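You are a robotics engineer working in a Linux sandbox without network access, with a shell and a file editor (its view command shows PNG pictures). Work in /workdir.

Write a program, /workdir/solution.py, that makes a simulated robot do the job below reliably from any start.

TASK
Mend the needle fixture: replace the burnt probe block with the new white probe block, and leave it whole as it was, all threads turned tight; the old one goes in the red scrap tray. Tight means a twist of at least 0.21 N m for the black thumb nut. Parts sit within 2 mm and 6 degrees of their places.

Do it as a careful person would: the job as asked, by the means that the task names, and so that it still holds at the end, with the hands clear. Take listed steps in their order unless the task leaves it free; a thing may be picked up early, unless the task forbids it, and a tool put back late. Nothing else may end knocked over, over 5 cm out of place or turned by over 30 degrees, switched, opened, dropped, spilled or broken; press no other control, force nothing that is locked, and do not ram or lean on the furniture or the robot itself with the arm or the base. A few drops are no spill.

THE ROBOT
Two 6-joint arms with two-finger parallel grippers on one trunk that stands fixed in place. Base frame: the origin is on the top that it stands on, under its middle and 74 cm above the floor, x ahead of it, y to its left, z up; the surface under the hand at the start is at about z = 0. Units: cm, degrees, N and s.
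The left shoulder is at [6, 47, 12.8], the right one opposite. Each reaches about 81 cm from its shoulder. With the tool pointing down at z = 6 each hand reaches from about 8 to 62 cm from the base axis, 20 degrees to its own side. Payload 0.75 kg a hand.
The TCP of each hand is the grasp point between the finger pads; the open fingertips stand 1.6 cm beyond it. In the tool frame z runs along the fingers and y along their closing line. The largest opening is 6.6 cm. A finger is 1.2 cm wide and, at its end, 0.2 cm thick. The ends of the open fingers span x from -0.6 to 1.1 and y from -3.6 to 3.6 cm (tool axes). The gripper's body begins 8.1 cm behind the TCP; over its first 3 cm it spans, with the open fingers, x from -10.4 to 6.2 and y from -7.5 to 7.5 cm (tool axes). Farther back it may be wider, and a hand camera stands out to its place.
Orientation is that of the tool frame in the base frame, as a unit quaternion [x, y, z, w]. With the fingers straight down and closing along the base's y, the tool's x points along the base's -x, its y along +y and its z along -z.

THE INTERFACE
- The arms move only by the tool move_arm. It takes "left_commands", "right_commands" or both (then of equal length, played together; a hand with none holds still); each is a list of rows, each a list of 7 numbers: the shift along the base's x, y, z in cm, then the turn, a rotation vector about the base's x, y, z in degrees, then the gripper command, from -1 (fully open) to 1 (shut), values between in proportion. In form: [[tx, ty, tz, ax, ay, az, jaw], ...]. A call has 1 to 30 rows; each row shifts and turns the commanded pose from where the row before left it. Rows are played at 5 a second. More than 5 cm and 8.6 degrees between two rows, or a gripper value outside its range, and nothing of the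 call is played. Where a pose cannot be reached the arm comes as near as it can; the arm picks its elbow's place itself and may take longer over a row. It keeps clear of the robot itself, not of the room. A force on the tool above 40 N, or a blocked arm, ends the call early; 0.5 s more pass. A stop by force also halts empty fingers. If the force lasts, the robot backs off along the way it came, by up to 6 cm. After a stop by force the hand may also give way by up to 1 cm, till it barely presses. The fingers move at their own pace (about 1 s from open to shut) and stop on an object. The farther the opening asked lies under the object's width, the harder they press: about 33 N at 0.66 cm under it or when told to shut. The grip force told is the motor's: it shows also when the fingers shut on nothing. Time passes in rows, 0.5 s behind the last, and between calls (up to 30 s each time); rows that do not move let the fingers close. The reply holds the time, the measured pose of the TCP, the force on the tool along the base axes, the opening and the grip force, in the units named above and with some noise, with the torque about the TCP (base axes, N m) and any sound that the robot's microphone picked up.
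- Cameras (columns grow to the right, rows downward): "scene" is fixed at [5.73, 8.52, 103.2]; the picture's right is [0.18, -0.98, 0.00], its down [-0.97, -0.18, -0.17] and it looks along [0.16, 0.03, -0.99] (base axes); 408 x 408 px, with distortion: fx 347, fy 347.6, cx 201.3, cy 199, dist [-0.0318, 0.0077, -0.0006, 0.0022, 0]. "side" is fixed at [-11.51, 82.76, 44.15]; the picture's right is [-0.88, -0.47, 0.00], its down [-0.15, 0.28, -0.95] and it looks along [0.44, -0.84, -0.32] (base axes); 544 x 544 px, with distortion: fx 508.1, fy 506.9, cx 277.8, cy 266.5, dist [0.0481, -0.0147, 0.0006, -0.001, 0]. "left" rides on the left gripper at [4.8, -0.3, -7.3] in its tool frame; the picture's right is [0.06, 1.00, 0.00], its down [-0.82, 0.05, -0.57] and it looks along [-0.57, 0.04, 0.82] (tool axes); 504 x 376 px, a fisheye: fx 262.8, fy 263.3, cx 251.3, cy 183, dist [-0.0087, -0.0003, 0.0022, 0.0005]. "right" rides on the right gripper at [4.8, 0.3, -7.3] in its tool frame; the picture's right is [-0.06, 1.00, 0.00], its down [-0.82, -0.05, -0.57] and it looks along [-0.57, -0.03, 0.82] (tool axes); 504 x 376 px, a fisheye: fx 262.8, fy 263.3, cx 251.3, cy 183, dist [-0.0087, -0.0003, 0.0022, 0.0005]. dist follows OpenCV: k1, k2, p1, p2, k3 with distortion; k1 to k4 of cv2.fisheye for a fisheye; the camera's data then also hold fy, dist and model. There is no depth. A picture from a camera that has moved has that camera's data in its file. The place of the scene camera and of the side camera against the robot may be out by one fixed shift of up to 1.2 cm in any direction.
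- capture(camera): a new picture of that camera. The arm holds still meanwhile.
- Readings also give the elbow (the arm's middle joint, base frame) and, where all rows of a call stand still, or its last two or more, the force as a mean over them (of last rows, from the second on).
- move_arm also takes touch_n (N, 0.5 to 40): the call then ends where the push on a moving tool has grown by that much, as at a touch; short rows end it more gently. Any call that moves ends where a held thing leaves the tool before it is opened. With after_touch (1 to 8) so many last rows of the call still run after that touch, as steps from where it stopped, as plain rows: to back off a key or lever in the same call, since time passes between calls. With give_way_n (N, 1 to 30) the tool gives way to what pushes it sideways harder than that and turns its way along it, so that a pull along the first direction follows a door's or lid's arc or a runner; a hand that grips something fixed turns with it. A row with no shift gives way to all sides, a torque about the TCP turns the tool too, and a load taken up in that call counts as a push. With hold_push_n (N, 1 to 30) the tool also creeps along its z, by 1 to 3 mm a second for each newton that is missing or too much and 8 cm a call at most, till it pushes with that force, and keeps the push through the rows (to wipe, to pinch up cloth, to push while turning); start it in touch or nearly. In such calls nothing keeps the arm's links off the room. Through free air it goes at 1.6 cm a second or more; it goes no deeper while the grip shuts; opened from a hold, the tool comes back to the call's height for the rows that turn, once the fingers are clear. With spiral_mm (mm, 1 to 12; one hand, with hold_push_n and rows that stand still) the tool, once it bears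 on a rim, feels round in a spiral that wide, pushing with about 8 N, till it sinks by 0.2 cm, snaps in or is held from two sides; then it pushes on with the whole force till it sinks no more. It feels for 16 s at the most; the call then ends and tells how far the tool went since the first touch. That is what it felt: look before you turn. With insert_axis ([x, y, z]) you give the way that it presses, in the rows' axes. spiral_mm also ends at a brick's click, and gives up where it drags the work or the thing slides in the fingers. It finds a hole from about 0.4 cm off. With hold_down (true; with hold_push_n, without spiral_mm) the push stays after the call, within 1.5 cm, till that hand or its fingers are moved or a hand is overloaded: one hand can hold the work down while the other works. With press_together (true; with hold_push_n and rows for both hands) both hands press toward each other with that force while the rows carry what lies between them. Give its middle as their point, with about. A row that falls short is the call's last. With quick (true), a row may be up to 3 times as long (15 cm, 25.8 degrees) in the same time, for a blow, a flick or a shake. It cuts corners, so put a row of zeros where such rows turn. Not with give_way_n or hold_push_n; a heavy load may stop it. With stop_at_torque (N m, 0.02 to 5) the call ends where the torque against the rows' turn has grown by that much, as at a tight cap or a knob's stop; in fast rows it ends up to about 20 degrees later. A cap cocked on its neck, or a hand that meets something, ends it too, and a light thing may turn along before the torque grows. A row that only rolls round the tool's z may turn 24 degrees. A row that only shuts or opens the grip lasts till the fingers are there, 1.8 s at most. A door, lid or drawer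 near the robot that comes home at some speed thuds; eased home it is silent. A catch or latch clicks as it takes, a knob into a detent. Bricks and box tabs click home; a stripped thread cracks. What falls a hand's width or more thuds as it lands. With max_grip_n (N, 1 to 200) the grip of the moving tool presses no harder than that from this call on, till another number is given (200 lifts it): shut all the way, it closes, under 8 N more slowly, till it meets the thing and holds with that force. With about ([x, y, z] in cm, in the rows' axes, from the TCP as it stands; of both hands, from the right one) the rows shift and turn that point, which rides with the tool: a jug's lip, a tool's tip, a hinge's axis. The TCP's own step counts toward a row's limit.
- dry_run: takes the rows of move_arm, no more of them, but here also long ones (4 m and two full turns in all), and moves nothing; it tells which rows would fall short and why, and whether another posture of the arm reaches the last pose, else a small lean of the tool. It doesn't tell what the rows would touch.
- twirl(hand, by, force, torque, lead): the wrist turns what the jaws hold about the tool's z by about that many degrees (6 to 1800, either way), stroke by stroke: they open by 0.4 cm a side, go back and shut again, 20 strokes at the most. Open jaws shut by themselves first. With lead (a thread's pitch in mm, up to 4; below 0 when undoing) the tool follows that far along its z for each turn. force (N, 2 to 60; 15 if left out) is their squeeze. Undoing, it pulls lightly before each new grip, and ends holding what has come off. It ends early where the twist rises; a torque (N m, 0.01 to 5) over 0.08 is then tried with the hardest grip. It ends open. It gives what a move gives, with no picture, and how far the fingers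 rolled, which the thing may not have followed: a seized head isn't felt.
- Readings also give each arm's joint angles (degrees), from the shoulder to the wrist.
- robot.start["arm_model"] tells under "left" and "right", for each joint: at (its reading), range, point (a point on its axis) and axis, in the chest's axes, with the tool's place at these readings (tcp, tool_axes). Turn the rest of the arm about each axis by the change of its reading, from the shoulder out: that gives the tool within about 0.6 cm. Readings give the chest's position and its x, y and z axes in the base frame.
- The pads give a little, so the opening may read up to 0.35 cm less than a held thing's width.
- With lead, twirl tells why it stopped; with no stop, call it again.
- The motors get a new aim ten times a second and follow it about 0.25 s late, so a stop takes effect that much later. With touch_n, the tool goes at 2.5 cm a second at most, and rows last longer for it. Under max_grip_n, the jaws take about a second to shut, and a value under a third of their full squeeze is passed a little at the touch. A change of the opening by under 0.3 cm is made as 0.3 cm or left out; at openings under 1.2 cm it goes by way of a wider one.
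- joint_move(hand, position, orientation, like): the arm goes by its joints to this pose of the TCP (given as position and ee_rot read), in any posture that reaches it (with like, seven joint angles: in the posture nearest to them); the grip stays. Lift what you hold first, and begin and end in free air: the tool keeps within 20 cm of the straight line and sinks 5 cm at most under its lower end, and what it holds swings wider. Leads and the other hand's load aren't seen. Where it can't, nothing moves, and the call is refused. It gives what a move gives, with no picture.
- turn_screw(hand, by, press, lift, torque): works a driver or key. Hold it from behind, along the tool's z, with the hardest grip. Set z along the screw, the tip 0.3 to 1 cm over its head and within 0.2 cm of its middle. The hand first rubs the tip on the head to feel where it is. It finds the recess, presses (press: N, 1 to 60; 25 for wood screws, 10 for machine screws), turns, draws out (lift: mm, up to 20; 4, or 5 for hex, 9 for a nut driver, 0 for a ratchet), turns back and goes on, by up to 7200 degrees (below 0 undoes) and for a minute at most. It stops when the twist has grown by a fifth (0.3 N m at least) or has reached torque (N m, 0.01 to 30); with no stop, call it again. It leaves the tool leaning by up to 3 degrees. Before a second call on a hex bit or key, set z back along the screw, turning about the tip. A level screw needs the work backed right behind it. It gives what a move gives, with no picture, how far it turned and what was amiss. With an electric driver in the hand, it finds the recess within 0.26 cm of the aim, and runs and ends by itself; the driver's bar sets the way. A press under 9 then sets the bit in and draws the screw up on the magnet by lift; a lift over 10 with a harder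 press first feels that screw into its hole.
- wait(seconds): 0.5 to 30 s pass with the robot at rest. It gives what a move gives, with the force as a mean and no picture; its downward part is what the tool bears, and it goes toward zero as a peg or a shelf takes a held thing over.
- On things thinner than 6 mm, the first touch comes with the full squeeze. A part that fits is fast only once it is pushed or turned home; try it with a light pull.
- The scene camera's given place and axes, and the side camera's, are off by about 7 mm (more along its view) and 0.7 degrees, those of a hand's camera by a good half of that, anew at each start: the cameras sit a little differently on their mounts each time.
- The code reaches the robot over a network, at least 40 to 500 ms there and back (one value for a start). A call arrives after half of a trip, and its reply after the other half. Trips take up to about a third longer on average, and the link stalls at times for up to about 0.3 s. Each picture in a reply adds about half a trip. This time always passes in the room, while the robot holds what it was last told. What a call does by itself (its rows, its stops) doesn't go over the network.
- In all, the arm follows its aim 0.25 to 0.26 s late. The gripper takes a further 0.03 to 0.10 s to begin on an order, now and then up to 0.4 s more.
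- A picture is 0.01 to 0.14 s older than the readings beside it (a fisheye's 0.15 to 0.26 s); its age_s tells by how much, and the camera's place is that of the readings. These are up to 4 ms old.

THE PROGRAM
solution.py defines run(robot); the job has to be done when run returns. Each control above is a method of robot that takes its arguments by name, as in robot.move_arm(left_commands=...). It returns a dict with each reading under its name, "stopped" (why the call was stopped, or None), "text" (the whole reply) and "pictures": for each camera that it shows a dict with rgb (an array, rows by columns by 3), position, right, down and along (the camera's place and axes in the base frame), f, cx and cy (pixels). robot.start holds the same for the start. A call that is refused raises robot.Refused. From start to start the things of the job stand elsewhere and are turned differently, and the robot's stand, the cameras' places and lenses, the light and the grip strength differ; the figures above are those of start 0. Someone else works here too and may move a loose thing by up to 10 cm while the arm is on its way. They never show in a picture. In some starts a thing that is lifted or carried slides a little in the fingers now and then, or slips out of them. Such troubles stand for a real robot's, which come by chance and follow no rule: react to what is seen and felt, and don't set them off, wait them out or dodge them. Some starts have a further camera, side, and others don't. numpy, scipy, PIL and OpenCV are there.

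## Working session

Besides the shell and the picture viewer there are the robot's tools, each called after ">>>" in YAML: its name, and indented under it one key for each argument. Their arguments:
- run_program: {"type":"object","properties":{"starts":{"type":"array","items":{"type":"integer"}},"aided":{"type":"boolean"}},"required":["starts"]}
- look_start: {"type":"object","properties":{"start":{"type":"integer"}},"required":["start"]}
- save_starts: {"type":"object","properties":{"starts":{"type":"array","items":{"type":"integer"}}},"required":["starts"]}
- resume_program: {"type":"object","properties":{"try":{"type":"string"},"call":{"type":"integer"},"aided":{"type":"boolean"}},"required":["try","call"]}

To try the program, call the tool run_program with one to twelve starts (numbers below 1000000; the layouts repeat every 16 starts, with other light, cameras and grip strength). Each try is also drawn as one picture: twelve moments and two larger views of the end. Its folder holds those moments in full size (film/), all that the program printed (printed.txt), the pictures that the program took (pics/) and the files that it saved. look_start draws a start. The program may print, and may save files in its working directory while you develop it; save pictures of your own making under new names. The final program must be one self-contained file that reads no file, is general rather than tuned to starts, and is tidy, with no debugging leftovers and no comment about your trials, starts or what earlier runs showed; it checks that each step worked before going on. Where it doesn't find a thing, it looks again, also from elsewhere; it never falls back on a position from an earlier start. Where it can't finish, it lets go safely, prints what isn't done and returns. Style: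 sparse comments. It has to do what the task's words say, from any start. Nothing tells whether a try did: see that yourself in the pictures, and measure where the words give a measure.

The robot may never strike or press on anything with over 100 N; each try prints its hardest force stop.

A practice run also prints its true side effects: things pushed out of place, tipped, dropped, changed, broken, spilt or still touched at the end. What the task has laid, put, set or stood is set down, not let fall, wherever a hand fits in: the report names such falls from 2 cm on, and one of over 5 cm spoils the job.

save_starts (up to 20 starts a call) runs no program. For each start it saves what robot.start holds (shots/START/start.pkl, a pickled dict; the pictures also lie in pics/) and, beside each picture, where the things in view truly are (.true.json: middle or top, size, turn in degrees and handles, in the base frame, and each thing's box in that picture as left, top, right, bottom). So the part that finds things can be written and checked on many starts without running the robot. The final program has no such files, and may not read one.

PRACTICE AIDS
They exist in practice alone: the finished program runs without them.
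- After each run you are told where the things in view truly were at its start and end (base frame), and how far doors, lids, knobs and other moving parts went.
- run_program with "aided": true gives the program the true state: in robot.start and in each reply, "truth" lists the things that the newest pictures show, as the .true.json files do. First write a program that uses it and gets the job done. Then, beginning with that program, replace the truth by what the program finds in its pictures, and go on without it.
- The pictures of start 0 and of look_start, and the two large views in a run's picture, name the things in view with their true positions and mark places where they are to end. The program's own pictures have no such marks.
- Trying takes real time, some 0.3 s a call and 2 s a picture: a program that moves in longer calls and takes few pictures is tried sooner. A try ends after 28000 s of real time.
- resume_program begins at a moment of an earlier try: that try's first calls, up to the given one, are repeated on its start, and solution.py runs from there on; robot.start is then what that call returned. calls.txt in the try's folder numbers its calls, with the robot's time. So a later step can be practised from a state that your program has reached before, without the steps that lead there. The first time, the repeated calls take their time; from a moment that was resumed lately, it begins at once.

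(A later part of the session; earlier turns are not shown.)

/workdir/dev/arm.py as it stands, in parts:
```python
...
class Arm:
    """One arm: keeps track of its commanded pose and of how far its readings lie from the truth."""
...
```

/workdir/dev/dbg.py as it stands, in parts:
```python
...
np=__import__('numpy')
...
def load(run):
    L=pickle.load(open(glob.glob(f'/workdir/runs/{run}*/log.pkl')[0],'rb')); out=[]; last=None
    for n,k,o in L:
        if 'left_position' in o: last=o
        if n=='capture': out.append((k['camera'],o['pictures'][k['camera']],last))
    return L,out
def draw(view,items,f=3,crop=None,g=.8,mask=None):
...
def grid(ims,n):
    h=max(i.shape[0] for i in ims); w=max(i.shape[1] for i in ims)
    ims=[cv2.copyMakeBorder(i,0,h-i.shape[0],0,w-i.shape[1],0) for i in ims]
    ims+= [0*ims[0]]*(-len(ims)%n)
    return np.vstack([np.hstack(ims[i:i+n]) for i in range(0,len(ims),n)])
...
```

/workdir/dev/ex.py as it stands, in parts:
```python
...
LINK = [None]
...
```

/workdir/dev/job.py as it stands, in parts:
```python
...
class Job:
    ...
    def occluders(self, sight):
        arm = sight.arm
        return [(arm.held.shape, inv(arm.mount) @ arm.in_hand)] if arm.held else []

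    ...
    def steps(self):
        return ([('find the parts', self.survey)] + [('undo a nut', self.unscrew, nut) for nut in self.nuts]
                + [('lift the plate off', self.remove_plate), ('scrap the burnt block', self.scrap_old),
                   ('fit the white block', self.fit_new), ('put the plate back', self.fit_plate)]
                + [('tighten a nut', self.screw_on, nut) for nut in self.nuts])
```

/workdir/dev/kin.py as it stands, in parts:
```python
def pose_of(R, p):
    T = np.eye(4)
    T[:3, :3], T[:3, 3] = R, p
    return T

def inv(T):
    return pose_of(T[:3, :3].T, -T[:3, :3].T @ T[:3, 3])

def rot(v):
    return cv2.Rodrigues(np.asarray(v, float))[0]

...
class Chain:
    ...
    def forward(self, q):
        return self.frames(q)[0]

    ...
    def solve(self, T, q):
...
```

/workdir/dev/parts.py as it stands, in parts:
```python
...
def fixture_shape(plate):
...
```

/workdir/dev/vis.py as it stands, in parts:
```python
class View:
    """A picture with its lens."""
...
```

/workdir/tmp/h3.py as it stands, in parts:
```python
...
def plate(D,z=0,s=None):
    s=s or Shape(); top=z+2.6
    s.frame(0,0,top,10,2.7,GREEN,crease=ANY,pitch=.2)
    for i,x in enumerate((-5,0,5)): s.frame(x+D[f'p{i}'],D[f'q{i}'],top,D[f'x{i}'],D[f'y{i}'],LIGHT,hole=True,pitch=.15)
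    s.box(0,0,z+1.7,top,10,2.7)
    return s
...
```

View /workdir/tmp/a.png

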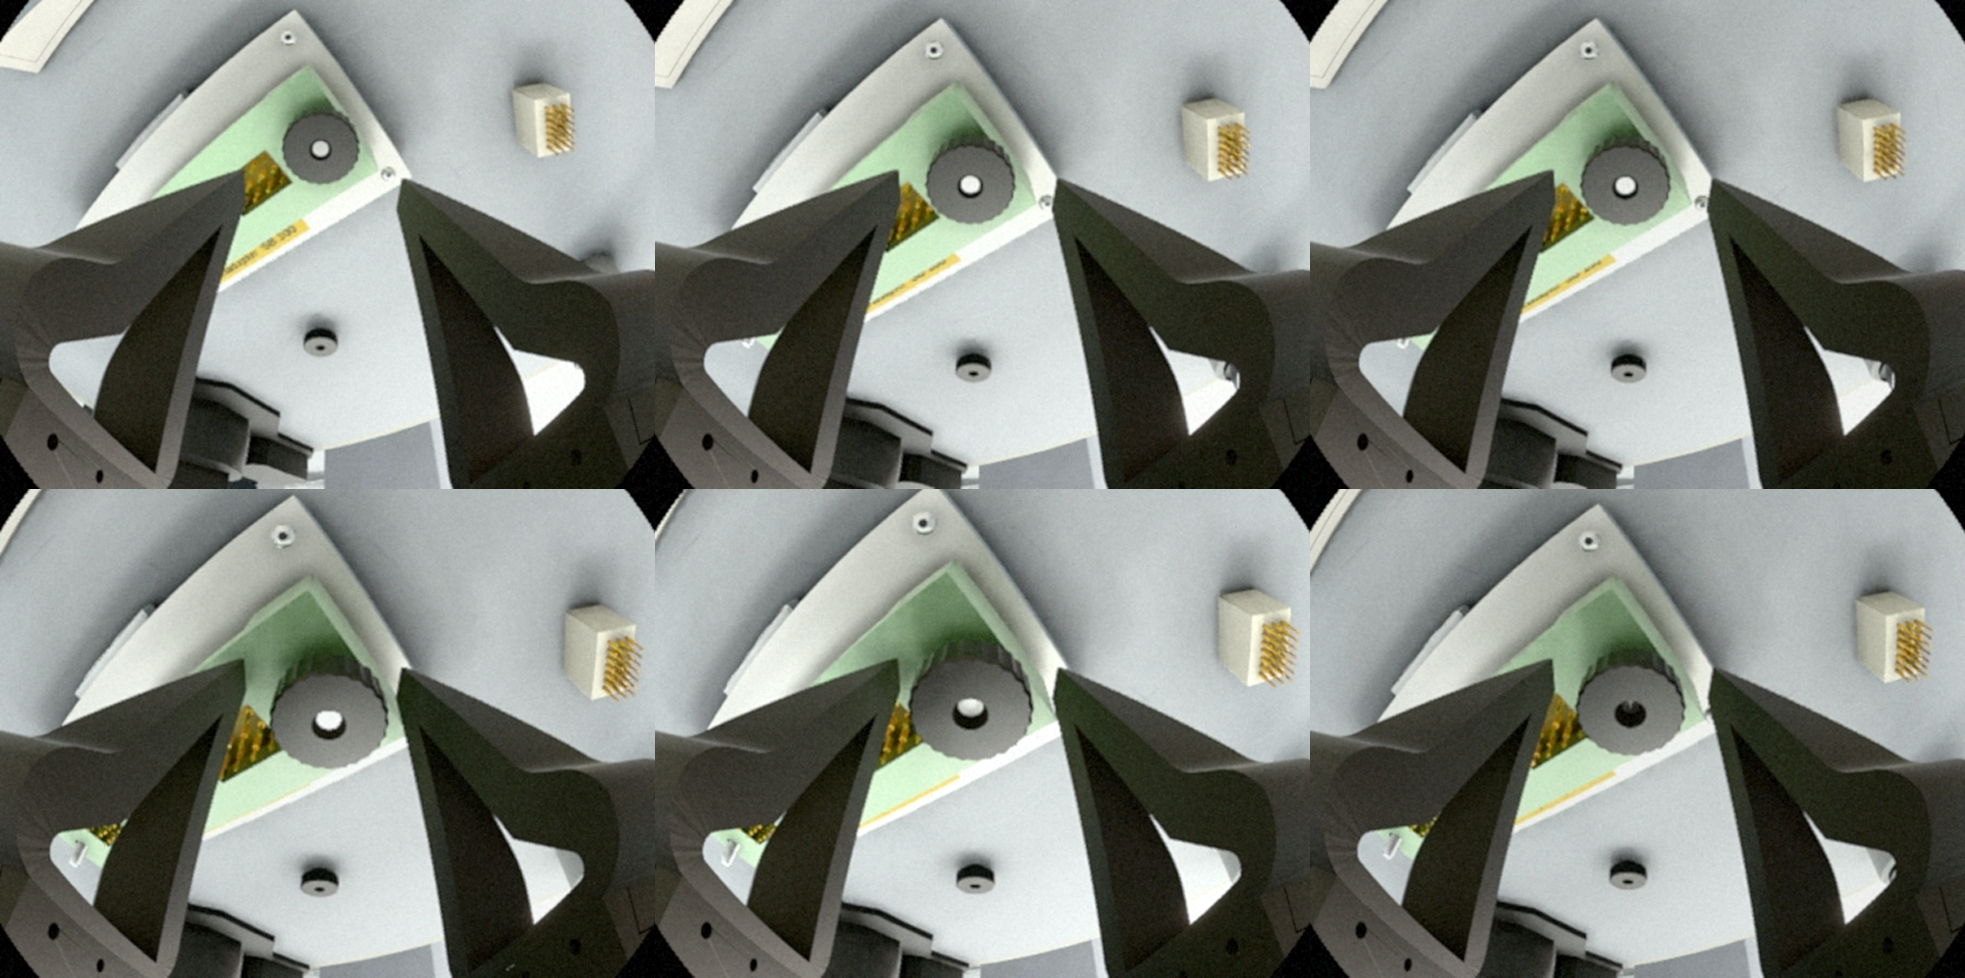

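>>> resume_program:
  try: "015_start2"
  call: 164
  aided: true

```text
start 2: the program crashed; ended at 405 s after 78 calls; force stops 0; side effects: nf plate is still touched; nf plate does not stay where it was left; picture: runs/016_start2/film.png
truly, at the start (base frame, cm): needle fixture middle [31.6, 3.8, 3.5], turned -90.0 degrees; blue probe block middle [31.3, 8.8, 3.9], turned -90.0 degrees; white probe block middle [24.2, -23.4, 2.1], turned 140.0 degrees; yellow probe block middle [31.3, -1.2, 3.9], turned -90.0 degrees; green guide plate middle [31.3, 3.8, 4.3], turned -90.0 degrees; black thumb nut middle [31.3, 12.6, 6.4], turned -90.0 degrees; black thumb nut middle [31.3, -5.0, 6.4], turned -90.0 degrees; burnt probe block middle [31.3, 3.8, 3.9], turned -90.0 degrees; red scrap tray top [13.7, -6.3, 0.4], turned -112.0 degrees; fixture leaflet middle [55.7, -12.8, 13.3], turned -106.0 degrees; red scrap tray middle [13.7, -6.3, 1.4], turned -112.0 degrees
truly, at the end (base frame, cm): needle fixture middle [31.6, 3.8, 3.5], turned -90.0 degrees; blue probe block middle [31.3, 8.8, 3.9], turned -90.0 degrees; white probe block middle [31.3, 3.9, 3.9], turned 90.0 degrees; yellow probe block middle [31.3, -1.1, 3.9], turned -90.0 degrees; green guide plate middle [27.8, 3.3, 9.3], turned -90.0 degrees; black thumb nut middle [27.6, 25.3, 0.8], turned -36.0 degrees; black thumb nut middle [9.3, -21.1, 0.8], turned -64.0 degrees; burnt probe block middle [13.5, -6.4, 2.5], turned -23.0 degrees; red scrap tray top [13.7, -6.3, 0.4], turned -112.0 degrees; red scrap tray middle [13.7, -6.3, 1.4], turned -112.0 degrees; fixture leaflet middle [55.7, -12.8, 13.3], turned -106.0 degrees
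.5, -6.4, 2.5], -23.0, 0)]
[216 374] held 73 0.93 [ 0.11  0.   -0.03  0.1   2.4  -0.41]
[216 374] see 153 0.97 [ 0.03  0.02  0.01 -0.21  0.26  0.  ] [ 31.89   3.74  -0.01 -90.13   0.31] [0.01 0.01 0.01]
[216 374] line up 0.20 1.65 [ 0.17  0.03  0.   -0.23 -0.54  0.11]
[218 375] held 76 0.94 [ 0.09 -0.   -0.07  0.2   2.24 -0.45]
[218 375] see 147 0.97 [ 0.01  0.    0.01 -0.16  0.36 -0.03] [ 31.88   3.73  -0.01 -90.02   0.37] [0.01 0.01 0.01]
[218 375] line up 0.02 1.85 [ 0.01  0.03  0.2  -0.29 -0.09  0.25]
[219 378] insert 4 0.05 0.89 [-0.8  0.5 -0.3]
      truth [('white', [31.3, 3.9, 4.8], 90.0, 2), ('yello', [31.3, -1.1, 3.9], -90.0, 0), ('green', [16.3, 16.0, 1.3], -90.0, 0), ('black', [27.6, 25.3, 0.8], -36.0, 0), ('black', [9.3, -21.1, 0.8], -64.0, 0), ('burnt', [13.5, -6.4, 2.5], -23.0, 0)]
[221 381] insert 7 0.02 0.08 [-2.5  1.9 -1.3]
      truth [('white', [31.3, 3.9, 4.0], 90.0, 2), ('yello', [31.3, -1.1, 3.9], -90.0, 0), ('green', [16.3, 16.0, 1.3], -90.0, 0), ('black', [27.6, 25.3, 0.8], -36.0, 0), ('black', [9.3, -21.1, 0.8], -64.0, 0), ('burnt', [13.5, -6.4, 2.5], -23.0, 0)]
[225 384] see 206 0.99 [ 0.04  0.02 -0.02 -0.13  0.23  0.  ] [ 31.86   3.73   0.01 -90.11   0.26] [0.02 0.01 0.02]
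[225 384] seated 98 0.87 [ 0.09 -0.03  0.02]
MARK 6 call 225
[225 384] ===== put the plate back
[228 388] loose guide plate 0.77 230 0.99 [ 16.69  15.94  -0.11 -89.75   0.2 ]
[232 393] loose guide plate 0 218 0.94 [ 16.76  15.93  -0.08 -89.59   0.26]
[235 397] loose guide plate 0 215 0.96 [ 16.81  15.96  -0.07 -89.64   0.18]
[238 400] held 202 0.95 [-0.13 -0.   -0.11 -0.05  0.26 -0.02]
[240 403] held 191 0.89 [-0.14  0.   -0.1  -0.01  0.2  -0.02]
[240 403] see 80 1.00 [-0.02  0.06  0.11 -0.15 -0.05 -0.02] [ 31.83   3.69  -0.11 -90.     0.15] [0.03 0.05 0.07]
[242 405] held 188 0.88 [-0.14 -0.   -0.1   0.02  0.2  -0.02]
[242 405] SEE FAILED 40 1.00
[242 405] SEE FAILED 15 0.29
[242 405] SEE FAILED 34 0.31
Traceback (most recent call last):
  File "solution.py", line 1479, in run
    step(*args)
    ~~~~^^^^^^^
  File "solution.py", line 1397, in fit_plate
    self.look_at_fixture()
    ~~~~~~~~~~~~~~~~~~~~^^
  File "solution.py", line 983, in look_at_fixture
    raise Snag('the fixture is not in sight')
<run_path>.Snag: the fixture is not in sight
```

```bash
cd /workdir; grep -v truth runs/016_start2/printed.txt | cut -c1-200 | head -50
cat > tmp/v1.py <<'E'
exec(open('/workdir/dev/dbg.py').read())
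for f in ('parts','find','arm','job'): exec(open(f'/workdir/dev/{f}.py').read())
L,c=load('016_start2')
ims=[]
cs=[x for x in c if x[0]!='scene']
for cam,pic,last in [cs[i] for i in (-11,-9,-7,-3,-2,-1)]:
    v=View(pic); ims.append(draw(v,[],f=1.3))
cv2.imwrite('/workdir/tmp/a.png',grid(ims,3))
E
python3 tmp/v1.py
```

```text
[164 300] ===== fit the white block
[168 309] loose white block 0.56 110 1.00 [ 24.02 -23.56  -0.12 140.33   0.61]
[170 312] loose white block 0 115 1.00 [ 24.02 -23.55  -0.03 140.47   0.6 ]
[172 314] loose white block 0 114 0.98 [ 23.98 -23.45   0.02 140.25   1.25]
[174 316] loose white block 0 115 1.00 [ 23.94 -23.43  -0.04 140.33   1.34]
[177 319] held 78 1.00 [ 0.14  0.   -0.04 -0.02  1.63 -0.18]
[177 319] spot white block 18.35 [   9.      9.      0.   -144.24    0.  ]
[179 324] held 76 0.99 [ 0.11  0.01 -0.04 -0.    1.3  -0.21]
[181 327] touch 3 0.08 [-0.3  6.4  7. ]
[184 330] loose white block 0 115 1.00 [   9.17    9.12    0.04 -144.57    0.24]
[188 341] loose white block 0 116 1.00 [   9.74    8.92   -0.18 -144.84    0.7 ]
[190 344] loose white block 0 114 0.99 [   9.89    8.94   -0.18 -144.69    0.34]
[194 348] loose white block 0 114 0.99 [   9.91    8.92   -0.15 -144.85    0.17]
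[197 351] held 72 0.91 [ 0.09  0.01 -0.03  0.01  1.66  0.11]
[199 356] held 72 0.93 [ 0.13 -0.02  0.02  0.01  2.45 -0.01]
[199 356] see 143 0.93 [ 0.11  0.01 -0.01 -0.07  0.66  0.  ] [ 31.96   3.72   0.01 -90.65   0.62] [0.02 0.01 0.02]
[203 360] held 75 0.97 [ 0.11 -0.01 -0.05  0.02  2.39 -0.12]
[203 360] see 148 0.99 [-0.01  0.02  0.04 -0.15  0.57 -0.08] [ 31.91   3.71  -0.03 -90.41   0.55] [0.02 0.01 0.02]
[203 360] line up 0.06 3.26 [ 0.02  0.06  0.06 -0.2  -0.15  0.07]
[207 364] held 75 0.96 [ 0.11 -0.   -0.04  0.02  2.41 -0.32]
[207 364] see 150 0.97 [-0.04 -0.03  0.01 -0.01  0.42 -0.29] [ 31.9    3.73  -0.01 -90.08   0.4 ] [0.01 0.01 0.01]
[207 364] line up 0.05 1.59 [-0.04 -0.05 -0.06  0.3  -0.13 -0.13]
[208 367] insert 4 0.42 1.05 [ 1.4 -1.1  1.3]
[210 368] insert 7 0.37 1.06 [-0.1  0.3  1.9]
[216 374] held 73 0.93 [ 0.11  0.   -0.03  0.1   2.4  -0.41]
[216 374] see 153 0.97 [ 0.03  0.02  0.01 -0.21  0.26  0.  ] [ 31.89   3.74  -0.01 -90.13   0.31] [0.01 0.01 0.01]
[216 374] line up 0.20 1.65 [ 0.17  0.03  0.   -0.23 -0.54  0.11]
[218 375] held 76 0.94 [ 0.09 -0.   -0.07  0.2   2.24 -0.45]
[218 375] see 147 0.97 [ 0.01  0.    0.01 -0.16  0.36 -0.03] [ 31.88   3.73  -0.01 -90.02   0.37] [0.01 0.01 0.01]
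[218 375] line up 0.02 1.85 [ 0.01  0.03  0.2  -0.29 -0.09  0.25]
[219 378] insert 4 0.05 0.89 [-0.8  0.5 -0.3]
[221 381] insert 7 0.02 0.08 [-2.5  1.9 -1.3]
[225 384] see 206 0.99 [ 0.04  0.02 -0.02 -0.13  0.23  0.  ] [ 31.86   3.73   0.01 -90.11   0.26] [0.02 0.01 0.02]
[225 384] seated 98 0.87 [ 0.09 -0.03  0.02]
MARK 6 call 225
[225 384] ===== put the plate back
[228 388] loose guide plate 0.77 230 0.99 [ 16.69  15.94  -0.11 -89.75   0.2 ]
[232 393] loose guide plate 0 218 0.94 [ 16.76  15.93  -0.08 -89.59   0.26]
[235 397] loose guide plate 0 215 0.96 [ 16.81  15.96  -0.07 -89.64   0.18]
[238 400] held 202 0.95 [-0.13 -0.   -0.11 -0.05  0.26 -0.02]
[240 403] held 191 0.89 [-0.14  0.   -0.1  -0.01  0.2  -0.02]
[240 403] see 80 1.00 [-0.02  0.06  0.11 -0.15 -0.05 -0.02] [ 31.83   3.69  -0.11 -90.     0.15] [0.03 0.05 0.07]
[242 405] held 188 0.88 [-0.14 -0.   -0.1   0.02  0.2  -0.02]
[242 405] SEE FAILED 40 1.00
[242 405] SEE FAILED 15 0.29
[242 405] SEE FAILED 34 0.31
Traceback (most recent call last):
```

View /workdir/tmp/a.png

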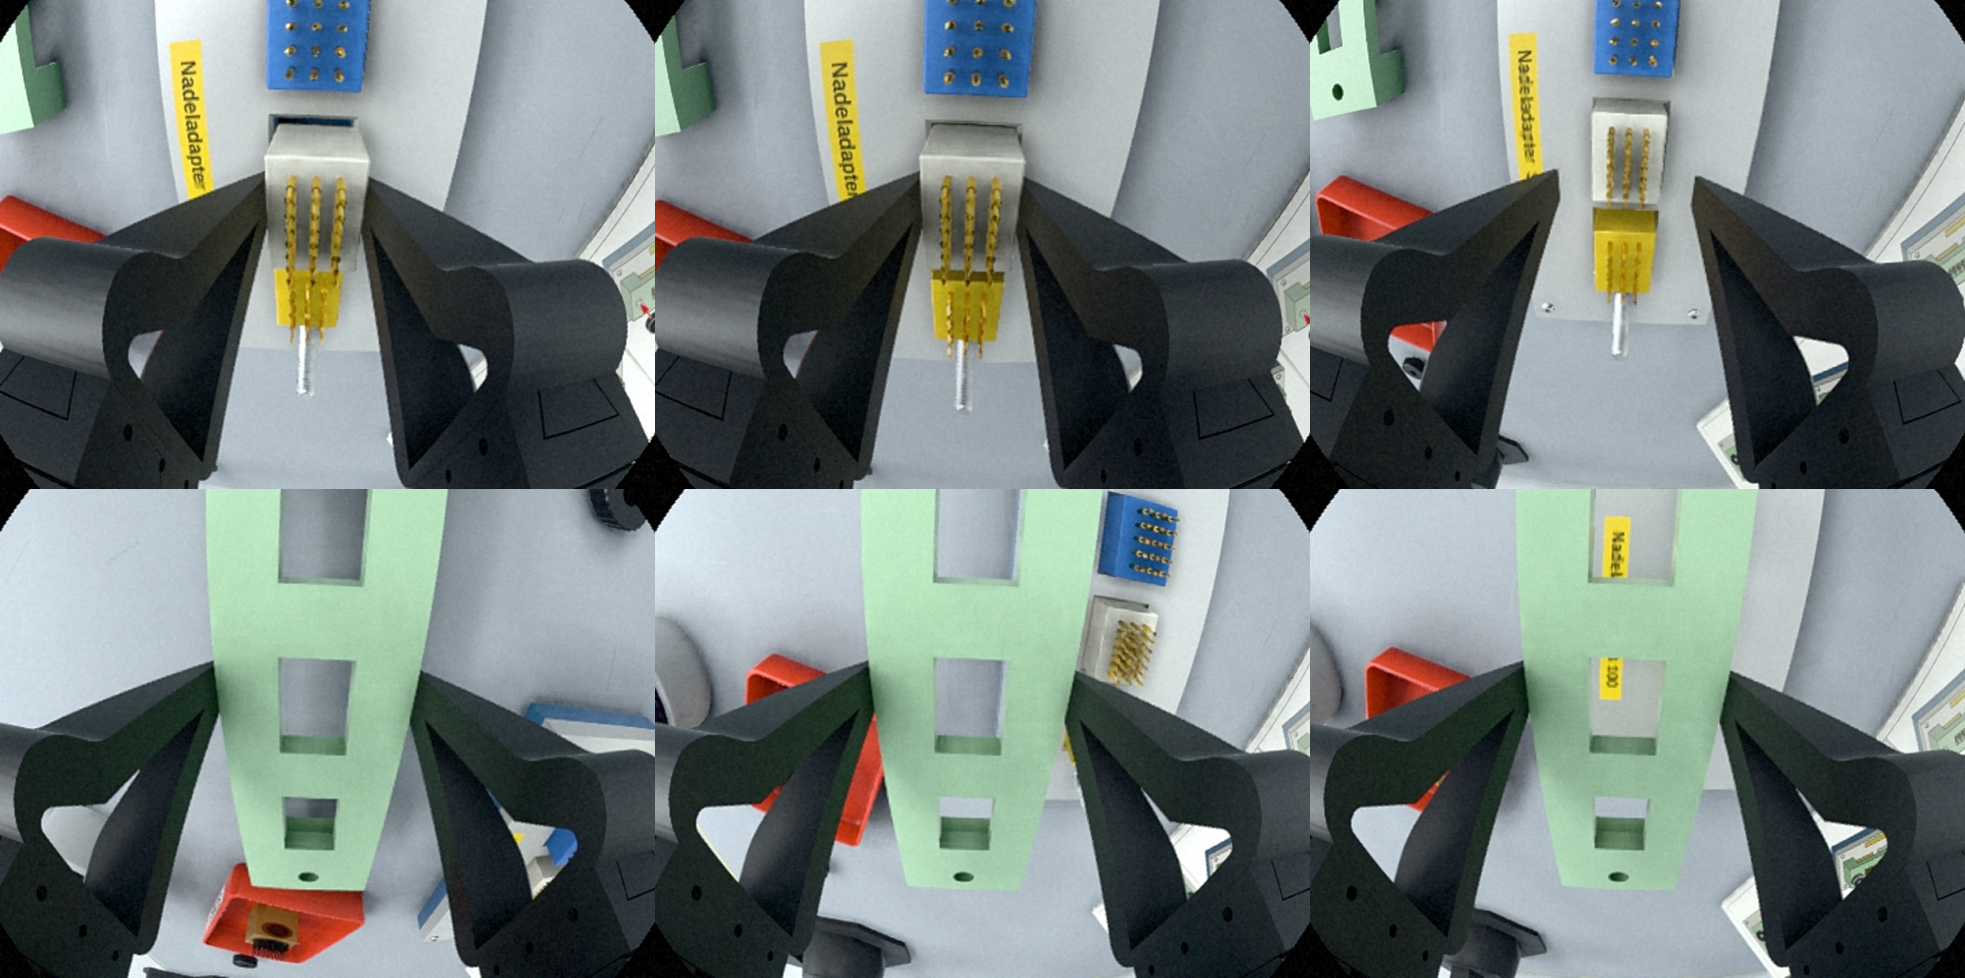

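```bash
cd /workdir; cat > tmp/v2.py <<'E'
exec(open('/workdir/dev/dbg.py').read())
L,c=load('016_start2')
for i,(n,k,o) in enumerate(L):
    j=i+164
    if j in (206,208,210,211,212,213,214,215,217,219,221,222) and n=='move_arm':
        rows=np.array(k.get('left_commands'))
        print(j,len(rows),rows[:,:6].sum(0),{a:b for a,b in k.items() if 'comm' not in a},o['left_position'],o['left_joint angles'],o['left_contact_force'],o['stopped'])
print(L[208-164][2]['text'][:1500])
E
python3 tmp/v2.py
```

```text
206 3 [ 0.17 -0.25  0.08 -0.64 -0.35  0.  ] {} [31.67, 4.07, 6.27] [60.6, 32.3, 0.0, 74.7, -4.0, 72.3, -30.5] [-1.9, 5.1, -0.7] None
208 16 [ 0.    0.   -3.09  0.    0.    0.  ] {'touch_n': 4} [31.82, 3.74, 5.73] [60.7, 32.8, 0.0, 75.0, -4.0, 70.7, -30.3] [1.4, -1.1, 1.3] stopped in row 8 (left hand): the force on the tool changed by as much as was asked; the commanded pose now lies on the row's line, as far along as the tool got
210 13 [ 0.    0.   -2.55  0.    0.    0.  ] {'touch_n': 7} [31.77, 3.77, 5.73] [60.7, 32.8, 0.0, 75.0, -3.9, 70.9, -30.3] [-0.1, 0.3, 1.9] stopped in row 6 (left hand): the force on the tool changed by as much as was asked; the commanded pose now lies on the row's line, as far along as the tool got
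212 3 [ 0.14  0.03  2.05 -1.76 -0.42  0.46] {} [31.56, 4.02, 6.18] [60.7, 32.5, 0.0, 74.6, -3.7, 72.5, -30.4] [-0.3, 0.4, -2.8] None
213 3 [ 0.03  0.16 -0.31 -0.19 -0.04  0.01] {} [31.64, 3.96, 6.34] [60.5, 32.2, 0.0, 74.7, -3.4, 72.1, -30.3] [3.8, -5.7, -1.4] None
214 3 [ 0.12  0.14 -0.01  0.31 -0.38 -0.7 ] {} [31.83, 4.16, 6.19] [60.2, 32.1, 0.0, 75.1, -3.4, 71.6, -30.9] [3.8, -5.6, -0.9] None
215 3 [-0.17 -0.21  0.33  0.06 -0.15  0.32] {} [31.89, 4.14, 6.33] [60.4, 32.0, 0.0, 75.1, -3.9, 71.6, -30.7] [0.7, -1.2, -2.9] None
217 3 [-0.27  0.12 -1.77  1.87  1.61 -0.01] {} [31.73, 4.13, 6.48] [60.4, 32.0, 0.0, 74.8, -3.6, 72.3, -30.6] [-2.0, 2.4, 0.1] None
219 17 [ 0.    0.   -3.35  0.    0.    0.  ] {'touch_n': 4} [31.73, 4.11, 5.52] [60.4, 32.5, 0.0, 75.8, -3.6, 70.6, -30.6] [-0.8, 0.5, -0.3] stopped in row 9 (left hand): the force on the tool changed by as much as was asked; the commanded pose now lies on the row's line, as far along as the tool got
221 12 [ 0.    0.   -2.39  0.    0.    0.  ] {'touch_n': 7} [31.72, 4.13, 4.71] [60.3, 33.2, 0.0, 76.2, -3.5, 69.9, -30.6] [-2.5, 1.9, -1.3] stopped in row 11 (left hand): the force on the tool changed by as much as was asked; the commanded pose now lies on the row's line, as far along as the tool got
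time_s: 366.6
left_position: [31.82, 3.74, 5.73]
left_ee_rot: [0.72, 0.693, 0.029, 0.022]
left_contact_force: [1.4, -1.1, 1.3]
left_ft_torque: [-0.16, 0.01, 0.0]
left_width: 2.48
left_gripper_force: 31.6
left_joint angles: [60.7, 32.8, 0.0, 75.0, -4.0, 70.7, -30.3]
left_elbow: [16.4, 28.52, 34.78]
right_position: [27.28, -42.88, 17.05]
right_ee_rot: [-0.076, 0.997, -0.002, 0.024]
right_contact_force: [-0.4, 0.1, -0.5]
right_ft_torque: [0.03, -0.07, 0.0]
right_width: 3.97
right_gripper_force: 0.1
right_joint angles: [11.6, -28.0, 0.0, 127.7, -0.7, 77.6, 3.0]
right_elbow: [-2.59, -48.78, 42.11]
left joints allow a turn about the tool's z of: [140.0, -200.0]
chest position: [-0.0, -0.0, 12.78]
chest axes: [[1.0, 0.0, 0.0], [0.0, 1.0, 0.0], [0.0, 0.0, 1.0]]
stopped in row 8 (left hand): the force on the tool changed by as much as was asked; the commanded pose now lies on the row's line, as far along as the tool got
```

```bash
cd /workdir; cat > tmp/v3.py <<'E'
exec(open('/workdir/dev/dbg.py').read())
for f in ('parts','find','arm'): exec(open(f'/workdir/dev/{f}.py').read())
class Lk: pass
def series(run,hand):
    L,c=load(run); lk=Lk(); lk.start=lk.last=L[0][2]; a=Arm(lk,hand); T=a.chain.forward(a.aim); aim=a.aim.copy(); out=[]
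    for i,(n,k,o) in enumerate(L):
        if n!='move_arm': continue
        if hand+'_commands' not in k: lk.last=o; continue
        q0=a.joints; a0=aim.copy()
        if o['stopped']: break
        for r in k[hand+'_commands']:
            T=pose_of(rot(np.radians(r[3:6]))@T[:3,:3],T[:3,3]+r[:3]); aim=a.chain.solve(T,aim)
        lk.last=o
        out.append((i,np.degrees(aim-a0),np.degrees(a.joints-q0),np.degrees(aim-a.joints),o[hand+'_width'],np.degrees(a.joints)))
    return out
if __name__=='__main__':
  for run,h in (('015_start2','left'),('015_start0','left')):
    print(run)
    for i,da,dq,r,w,q in series(run,h)[4:44]:
        print(i,' | '.join(f'{a:6.2f} {b:6.2f} {c:5.2f}' for a,b,c in list(zip(da,dq,r))[:5]),w)
E
python3 tmp/v3.py
```

```text
015_start2
14  -6.21  -5.94 -0.14 |   6.02   4.18  0.70 |  -9.49  -9.17 -0.01 |  -0.10  -0.40  0.01 |   5.42   5.52 -1.52 4.4
16  -0.08  -0.04 -0.18 |   1.84   1.88  0.66 |   3.82   3.07  0.73 |   0.47   0.31  0.17 |  -5.83  -5.53 -1.83 4.4
19  -0.10  -0.02 -0.26 |   1.64   1.28  1.03 |   2.78   2.94  0.57 |  -0.03   0.05  0.09 |  -4.34  -4.20 -1.97 4.4
20  -0.07  -0.06 -0.28 |   0.21   0.39  0.84 |  -0.05  -0.03  0.55 |  -0.06   0.05 -0.02 |  -0.09  -0.12 -1.95 4.4
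21   0.01  -0.14 -0.13 |  -0.00  -0.15  0.98 |   0.01   0.16  0.40 |   0.00   0.06 -0.08 |  -0.00  -0.26 -1.69 2.91
22  -0.01  -0.10 -0.03 |   0.01   0.31  0.68 |  -0.01   0.35  0.03 |  -0.00  -0.05 -0.03 |   0.00  -0.23 -1.46 4.4
24   0.15   0.03  0.09 |  -2.17  -0.18 -1.31 |  -0.57  -0.30 -0.23 |  -0.07   0.02 -0.11 |   0.52   0.48 -1.42 4.4
25   0.08   0.17 -0.00 |  -0.10  -0.36 -1.06 |  -0.18  -0.06 -0.35 |  -0.09  -0.29  0.08 |   0.07   0.07 -1.42 4.4
26  -0.02   0.10 -0.12 |   2.11  -0.03  1.09 |  -0.15   0.02 -0.52 |   0.08   0.06  0.11 |   0.03  -0.46 -0.93 4.4
27   0.01  -0.05 -0.06 |  -0.01   0.14  0.94 |   0.01  -0.32 -0.19 |   0.00   0.01  0.10 |  -0.00   0.52 -1.46 2.82
28  -0.01  -0.03 -0.04 |   0.01   0.18  0.77 |  -0.01  -0.08 -0.12 |  -0.00   0.15 -0.05 |   0.00  -0.28 -1.17 4.34
30  -0.32  -0.01 -0.35 |  -1.96  -0.00 -1.19 |  -0.25  -0.07 -0.30 |   0.05  -0.06  0.07 |   0.46   0.54 -1.25 4.34
31   0.01  -0.09 -0.25 |  -0.01  -0.18 -1.02 |   0.01  -0.05 -0.25 |   0.00   0.22 -0.16 |  -0.00   0.07 -1.33 2.85
32  -0.01  -0.24 -0.02 |   0.01  -0.15 -0.86 |  -0.01  -0.07 -0.19 |  -0.00  -0.17  0.01 |   0.00   0.05 -1.38 4.34
34   0.18   0.16  0.00 |  -0.21  -0.12 -0.95 |   0.54  -0.02  0.37 |   0.00  -0.06  0.08 |   0.04   0.06 -1.40 4.34
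35   0.07   0.05  0.03 |   2.10   0.19  0.95 |   0.13   0.35  0.14 |   0.01   0.02  0.07 |  -0.12  -0.12 -1.39 4.34
36   0.04  -0.03  0.10 |  -0.02   0.06  0.88 |  -0.08   0.09 -0.03 |  -0.01   0.07 -0.01 |  -0.04  -0.06 -1.37 4.34
37   0.06   0.01  0.15 |  -0.05   0.32  0.51 |  -0.64  -0.35 -0.32 |  -0.05   0.00 -0.06 |  -0.00   0.03 -1.41 4.34
38   0.01   0.13  0.03 |  -0.00  -0.09  0.59 |   0.01  -0.11 -0.20 |   0.00  -0.02 -0.04 |  -0.00   0.21 -1.63 2.88
39  -0.01   0.00  0.02 |   0.01   0.09  0.51 |  -0.01  -0.35  0.13 |  -0.00  -0.11  0.06 |   0.00  -0.13 -1.50 4.4
41  -0.19   0.03 -0.21 |  -2.32  -0.66 -1.14 |   0.43   0.11  0.45 |  -0.05  -0.12  0.13 |   0.19   0.21 -1.52 4.4
42  -0.08  -0.12 -0.17 |   2.11   0.09  0.87 |   0.19   0.42  0.22 |   0.10   0.28 -0.05 |  -0.07  -0.16 -1.43 4.4
43   0.01  -0.04 -0.12 |  -0.01  -0.03  0.90 |   0.01  -0.06  0.29 |   0.00  -0.09  0.04 |  -0.00   0.35 -1.79 2.82
44  -0.01  -0.05 -0.07 |   0.01   0.16  0.75 |  -0.01   0.26  0.02 |  -0.00   0.12 -0.08 |   0.00  -0.27 -1.52 4.43
46   0.25  -0.02  0.19 |   0.01   0.10  0.65 |  -0.65  -0.26 -0.37 |  -0.06  -0.08 -0.07 |   0.15   0.05 -1.42 4.43
47   0.09   0.11  0.17 |  -2.11  -0.02 -1.43 |  -0.08  -0.32 -0.13 |  -0.04  -0.11  0.01 |   0.02   0.01 -1.42 4.43
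48   0.03   0.12  0.08 |  -0.10  -0.28 -1.25 |   0.61   0.03  0.45 |   0.03  -0.05  0.09 |   0.01   0.01 -1.42 4.43
49   0.01   0.03  0.06 |  -0.00  -0.37 -0.88 |   0.01   0.30  0.15 |   0.00   0.10 -0.02 |  -0.00  -0.24 -1.18 2.88
50  -0.01   0.03  0.02 |   0.01  -0.10 -0.77 |  -0.01   0.01  0.13 |  -0.00  -0.08  0.06 |   0.00   0.24 -1.42 4.37
52  -0.29  -0.22 -0.06 |   2.03   0.13  1.13 |  -0.56  -0.01 -0.42 |   0.06   0.14 -0.02 |   0.21   0.05 -1.27 4.37
53   0.01   0.10 -0.14 |  -0.01   0.03  1.10 |   0.01  -0.22 -0.19 |   0.00  -0.06  0.04 |  -0.00   0.23 -1.50 2.88
54   0.08   0.05 -0.12 |  -2.74  -0.46 -1.18 |  -1.02  -0.69 -0.52 |  -0.04  -0.08  0.08 |   1.69   1.21 -1.02 2.88
55  -0.03  -0.05 -0.10 |  -0.63  -0.77 -1.04 |  -1.12  -1.00 -0.64 |   0.05   0.12  0.01 |   1.72   1.60 -0.90 2.88
57  -7.55  -7.44 -0.21 | -14.50 -15.37 -0.16 |  33.25  32.32  0.30 |  -1.43  -1.16 -0.26 | -17.36 -16.43 -1.83 2.88
59   0.49   0.05  0.23 |   4.44   2.55  1.73 |   0.86   0.90  0.26 |  -0.69  -0.57 -0.38 |  -2.34  -2.14 -2.03 2.88
015_start0
14 -11.62 -10.94 -0.76 |   7.71   6.77  0.54 |  -8.44  -7.63 -0.42 |  -0.10  -0.98  0.31 |   2.91   2.48 -0.82 4.41
16  -0.43  -0.28 -0.91 |   2.46   2.40  0.60 |   4.09   3.03  0.64 |   0.93   0.74  0.50 |  -6.99  -6.48 -1.32 4.41
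19  -0.34  -0.70 -0.55 |   2.48   2.36  0.72 |   3.09   3.35  0.39 |   0.23   0.30  0.42 |  -5.43  -5.32 -1.43 4.41
20   0.33  -0.07 -0.15 |   0.01   0.16  0.58 |  -0.04   0.07  0.28 |   0.01   0.18  0.25 |  -0.08  -0.19 -1.32 4.41
21   0.17   0.12 -0.10 |  -0.08   0.01  0.49 |  -0.08   0.01  0.18 |  -0.10  -0.08  0.23 |   0.03  -0.11 -1.17 4.41
22   0.02   0.02 -0.10 |   0.01  -0.08  0.58 |  -0.01  -0.05  0.21 |  -0.00   0.22  0.00 |   0.00   0.04 -1.21 2.84
23  -0.02   0.14 -0.26 |  -0.01   0.23  0.34 |   0.01   0.06  0.16 |  -0.00  -0.24  0.24 |  -0.00   0.18 -1.39 4.32
25   0.06   0.16 -0.35 |  -2.21  -1.09 -0.77 |  -0.66  -0.05 -0.45 |  -0.00  -0.10  0.34 |   0.28  -0.13 -0.98 4.32
26  -0.31   0.01 -0.68 |   2.41   1.01  0.62 |  -0.11  -0.18 -0.38 |   0.05   0.04  0.35 |   0.56   0.33 -0.76 4.32
27  -0.12  -0.24 -0.55 |  -2.20  -0.74 -0.84 |  -0.01  -0.13 -0.26 |   0.02  -0.05  0.41 |  -0.04   0.09 -0.89 4.32
28   0.03  -0.02 -0.51 |   2.24   0.75  0.65 |   0.07  -0.03 -0.16 |   0.05   0.07  0.40 |  -0.10  -0.36 -0.63 4.32
29   0.02  -0.14 -0.35 |   0.01   0.20  0.46 |  -0.01  -0.13 -0.05 |  -0.00   0.62 -0.22 |   0.00   0.26 -0.89 2.84
30  -0.02   0.07 -0.44 |  -0.01   0.09  0.36 |   0.01  -0.04  0.00 |  -0.00  -0.50  0.27 |  -0.00   0.22 -1.11 4.35
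32   0.23   0.22 -0.43 |  -2.40  -1.47 -0.58 |   0.54   0.23  0.31 |   0.02   0.03  0.27 |   0.35  -0.10 -0.66 4.35
33  -0.26   0.08 -0.77 |   2.38   0.94  0.86 |   0.02   0.02  0.32 |  -0.07  -0.16  0.35 |   0.03   0.19 -0.82 4.35
34   0.02  -0.56 -0.19 |   0.01  -0.07  0.95 |  -0.01   0.02  0.29 |   0.00   0.53 -0.18 |   0.00   0.09 -0.91 2.9
35  -0.02   0.22 -0.44 |  -0.01   0.49  0.45 |   0.01   0.29  0.00 |  -0.00  -0.63  0.45 |  -0.00   0.16 -1.08 4.38
37   0.16   0.17 -0.44 |  -2.30  -1.04 -0.81 |  -0.65  -0.39 -0.26 |   0.04   0.02  0.47 |   0.18   0.10 -1.00 4.38
38   0.03  -0.04 -0.37 |   2.12   0.71  0.61 |  -0.04  -0.05 -0.25 |   0.08   0.27  0.28 |  -0.54  -0.29 -1.26 4.38
39   0.06   0.08 -0.39 |  -2.30  -0.95 -0.75 |  -0.01  -0.07 -0.20 |  -0.08  -0.09  0.28 |   0.03   0.01 -1.24 4.38
40   0.01   0.03 -0.42 |   2.27   0.61  0.90 |   0.03  -0.05 -0.12 |  -0.03  -0.03  0.28 |   0.02  -0.16 -1.06 4.38
41   0.02  -0.15 -0.25 |   0.01   0.27  0.64 |  -0.01  -0.13 -0.00 |  -0.00   0.26  0.02 |   0.00   0.15 -1.21 2.81
42  -0.02   0.06 -0.33 |  -0.01   0.18  0.45 |   0.01  -0.02  0.02 |  -0.00  -0.24  0.25 |  -0.00  -0.22 -0.99 4.41
44  -0.35  -0.09 -0.59 |  -2.18  -0.78 -0.95 |  -0.08   0.01 -0.07 |  -0.00  -0.20  0.46 |   0.73   0.20 -0.47 4.41
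45   0.01  -0.27 -0.30 |   0.05  -0.33 -0.58 |   0.05  -0.01 -0.02 |   0.10   0.08  0.48 |   0.17   0.43 -0.73 4.41
46   0.38   0.40 -0.32 |   2.24   0.89  0.77 |   0.06  -0.05  0.08 |   0.06   0.12  0.42 |  -0.09   0.04 -0.86 4.41
47   0.02  -0.27 -0.03 |   0.01   0.13  0.65 |  -0.01  -0.06  0.13 |  -0.00   0.37  0.05 |   0.00   0.12 -0.98 2.9
48  -0.02   0.19 -0.24 |  -0.01   0.04  0.59 |   0.01   0.14  0.00 |  -0.00  -0.40  0.44 |  -0.00   0.03 -1.02 4.41
50  -0.01   0.02 -0.27 |  -2.46  -1.00 -0.87 |  -0.08   0.04 -0.12 |   0.00   0.02  0.43 |   0.21   0.29 -1.10 4.41
51   0.00  -0.03 -0.24 |   2.10   0.61  0.62 |  -0.09  -0.06 -0.14 |  -0.00   0.14  0.28 |  -0.59  -0.76 -0.92 4.41
52   0.02   0.10 -0.31 |  -2.26  -0.90 -0.74 |  -0.05  -0.04 -0.15 |  -0.09  -0.23  0.42 |   0.67   0.81 -1.06 4.41
53  -0.24  -0.40 -0.15 |   2.27   1.01  0.52 |  -0.03  -0.08 -0.10 |   0.05   0.19  0.28 |  -0.61  -0.65 -1.02 4.41
54   0.02   0.21 -0.34 |   0.01  -0.01  0.54 |  -0.01  -0.09 -0.02 |  -0.00   0.29 -0.01 |   0.00   0.04 -1.06 2.81
55  -0.02  -0.01 -0.34 |  -0.01   0.00  0.53 |   0.01  -0.02  0.01 |  -0.00  -0.29  0.28 |  -0.00   0.07 -1.13 4.32
57   0.39   0.18 -0.13 |  -2.44  -1.11 -0.80 |  -0.05  -0.05  0.00 |  -0.05   0.00  0.22 |   0.76   0.24 -0.61 4.32
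58  -0.03  -0.03 -0.13 |   2.27   0.88  0.59 |   0.07   0.08 -0.01 |  -0.06   0.00  0.16 |   0.08  -0.03 -0.50 4.32
59   0.02   0.02 -0.13 |   0.01   0.23  0.38 |  -0.01  -0.18  0.16 |  -0.00  -0.00  0.16 |   0.00   0.41 -0.91 2.87
60   0.02   0.04 -0.14 |  -2.52  -1.02 -1.13 |  -1.18  -0.95 -0.07 |   0.04   0.10  0.10 |   2.25   2.19 -0.86 2.87
61  -0.02   0.07 -0.24 |  -0.80  -1.26 -0.66 |  -1.05  -0.71 -0.41 |  -0.06  -0.18  0.21 |   1.71   1.53 -0.68 2.87
63  22.43  22.20 -0.00 |  -0.38  -1.40  0.35 |  11.06   9.48  1.17 |   0.30   0.58 -0.07 |  -9.09  -7.72 -2.05 2.87
```

```bash
cd /workdir; cat > dev/replay.py <<'E'
# replay a logged run through the code of that run's time (or the current one) and collect perception inputs
import sys, copy
exec(open('/workdir/dev/dbg.py').read())
for f in ('parts','find','arm','job','ex'): exec(open(f'/workdir/dev/{f}.py').read())
class Done(Exception): pass
class Rep:
    before=0
    def __init__(s,L): s.L=L; s.start=s.last=L[0][2]; s.log=[0]
    def __getattr__(s,name):
        if name.startswith('__'): raise AttributeError(name)
        def f(**k):
            if len(s.log)>=len(s.L): raise Done
            n,k0,o=s.L[len(s.log)]; assert n==name,(n,name,len(s.log))
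            s.log.append(0)
            if 'left_position' in o: s.last=o
            return o
        return f
def truth(*a): pass
def collect(run,quiet=True):
    global note
    L=load(run)[0]; r=LINK[0]=Rep(L); job=Job(r); out=[]
    if quiet: note=lambda *a:None
    orig=job.see_fixture
    def spy(sight):
        d=dict(call=len(r.log)-1,v=sight.view,m=sight.mask,eye=sight.eye,prior=job.fixture,shut=job.plate.state=='seated',known=sight.arm.cov is not None,others=job.occluders(sight),hand=sight.arm.pose,truth=L[len(r.log)-1][2].get('truth'))
        ok=orig(sight); d['post']=inv(d['eye'])@job.fixture; d['seen']=inv(sight.eye)@job.fixture; out.append(d); return ok
    job.see_fixture=spy
    try:
        for name,step,*a in job.steps(): step(*a)
    except (Done,Snag,AssertionError) as e: print('end',repr(e),len(r.log),len(L))
    return out
E
cat > tmp/v4.py <<'E'
exec(open('/workdir/dev/replay.py').read())
S={r:collect(r) for r in ('015_start0','015_start2')}
pickle.dump(S,open('/workdir/tmp/S15.pkl','wb'))
sh=fixture_shape(True)
ims=[draw(d['v'],[(sh,d['seen'],d['m'])],f=3,crop=(60,0,380,280),mask=d['m']) for d in S['015_start0'][-4:]]
cv2.imwrite('/workdir/tmp/a.png',grid(ims,2))
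E
python3 tmp/v4.py
```

```text
end Snag('the nut is not to be seen on its stud') 93 93
end Done() 196 196
```

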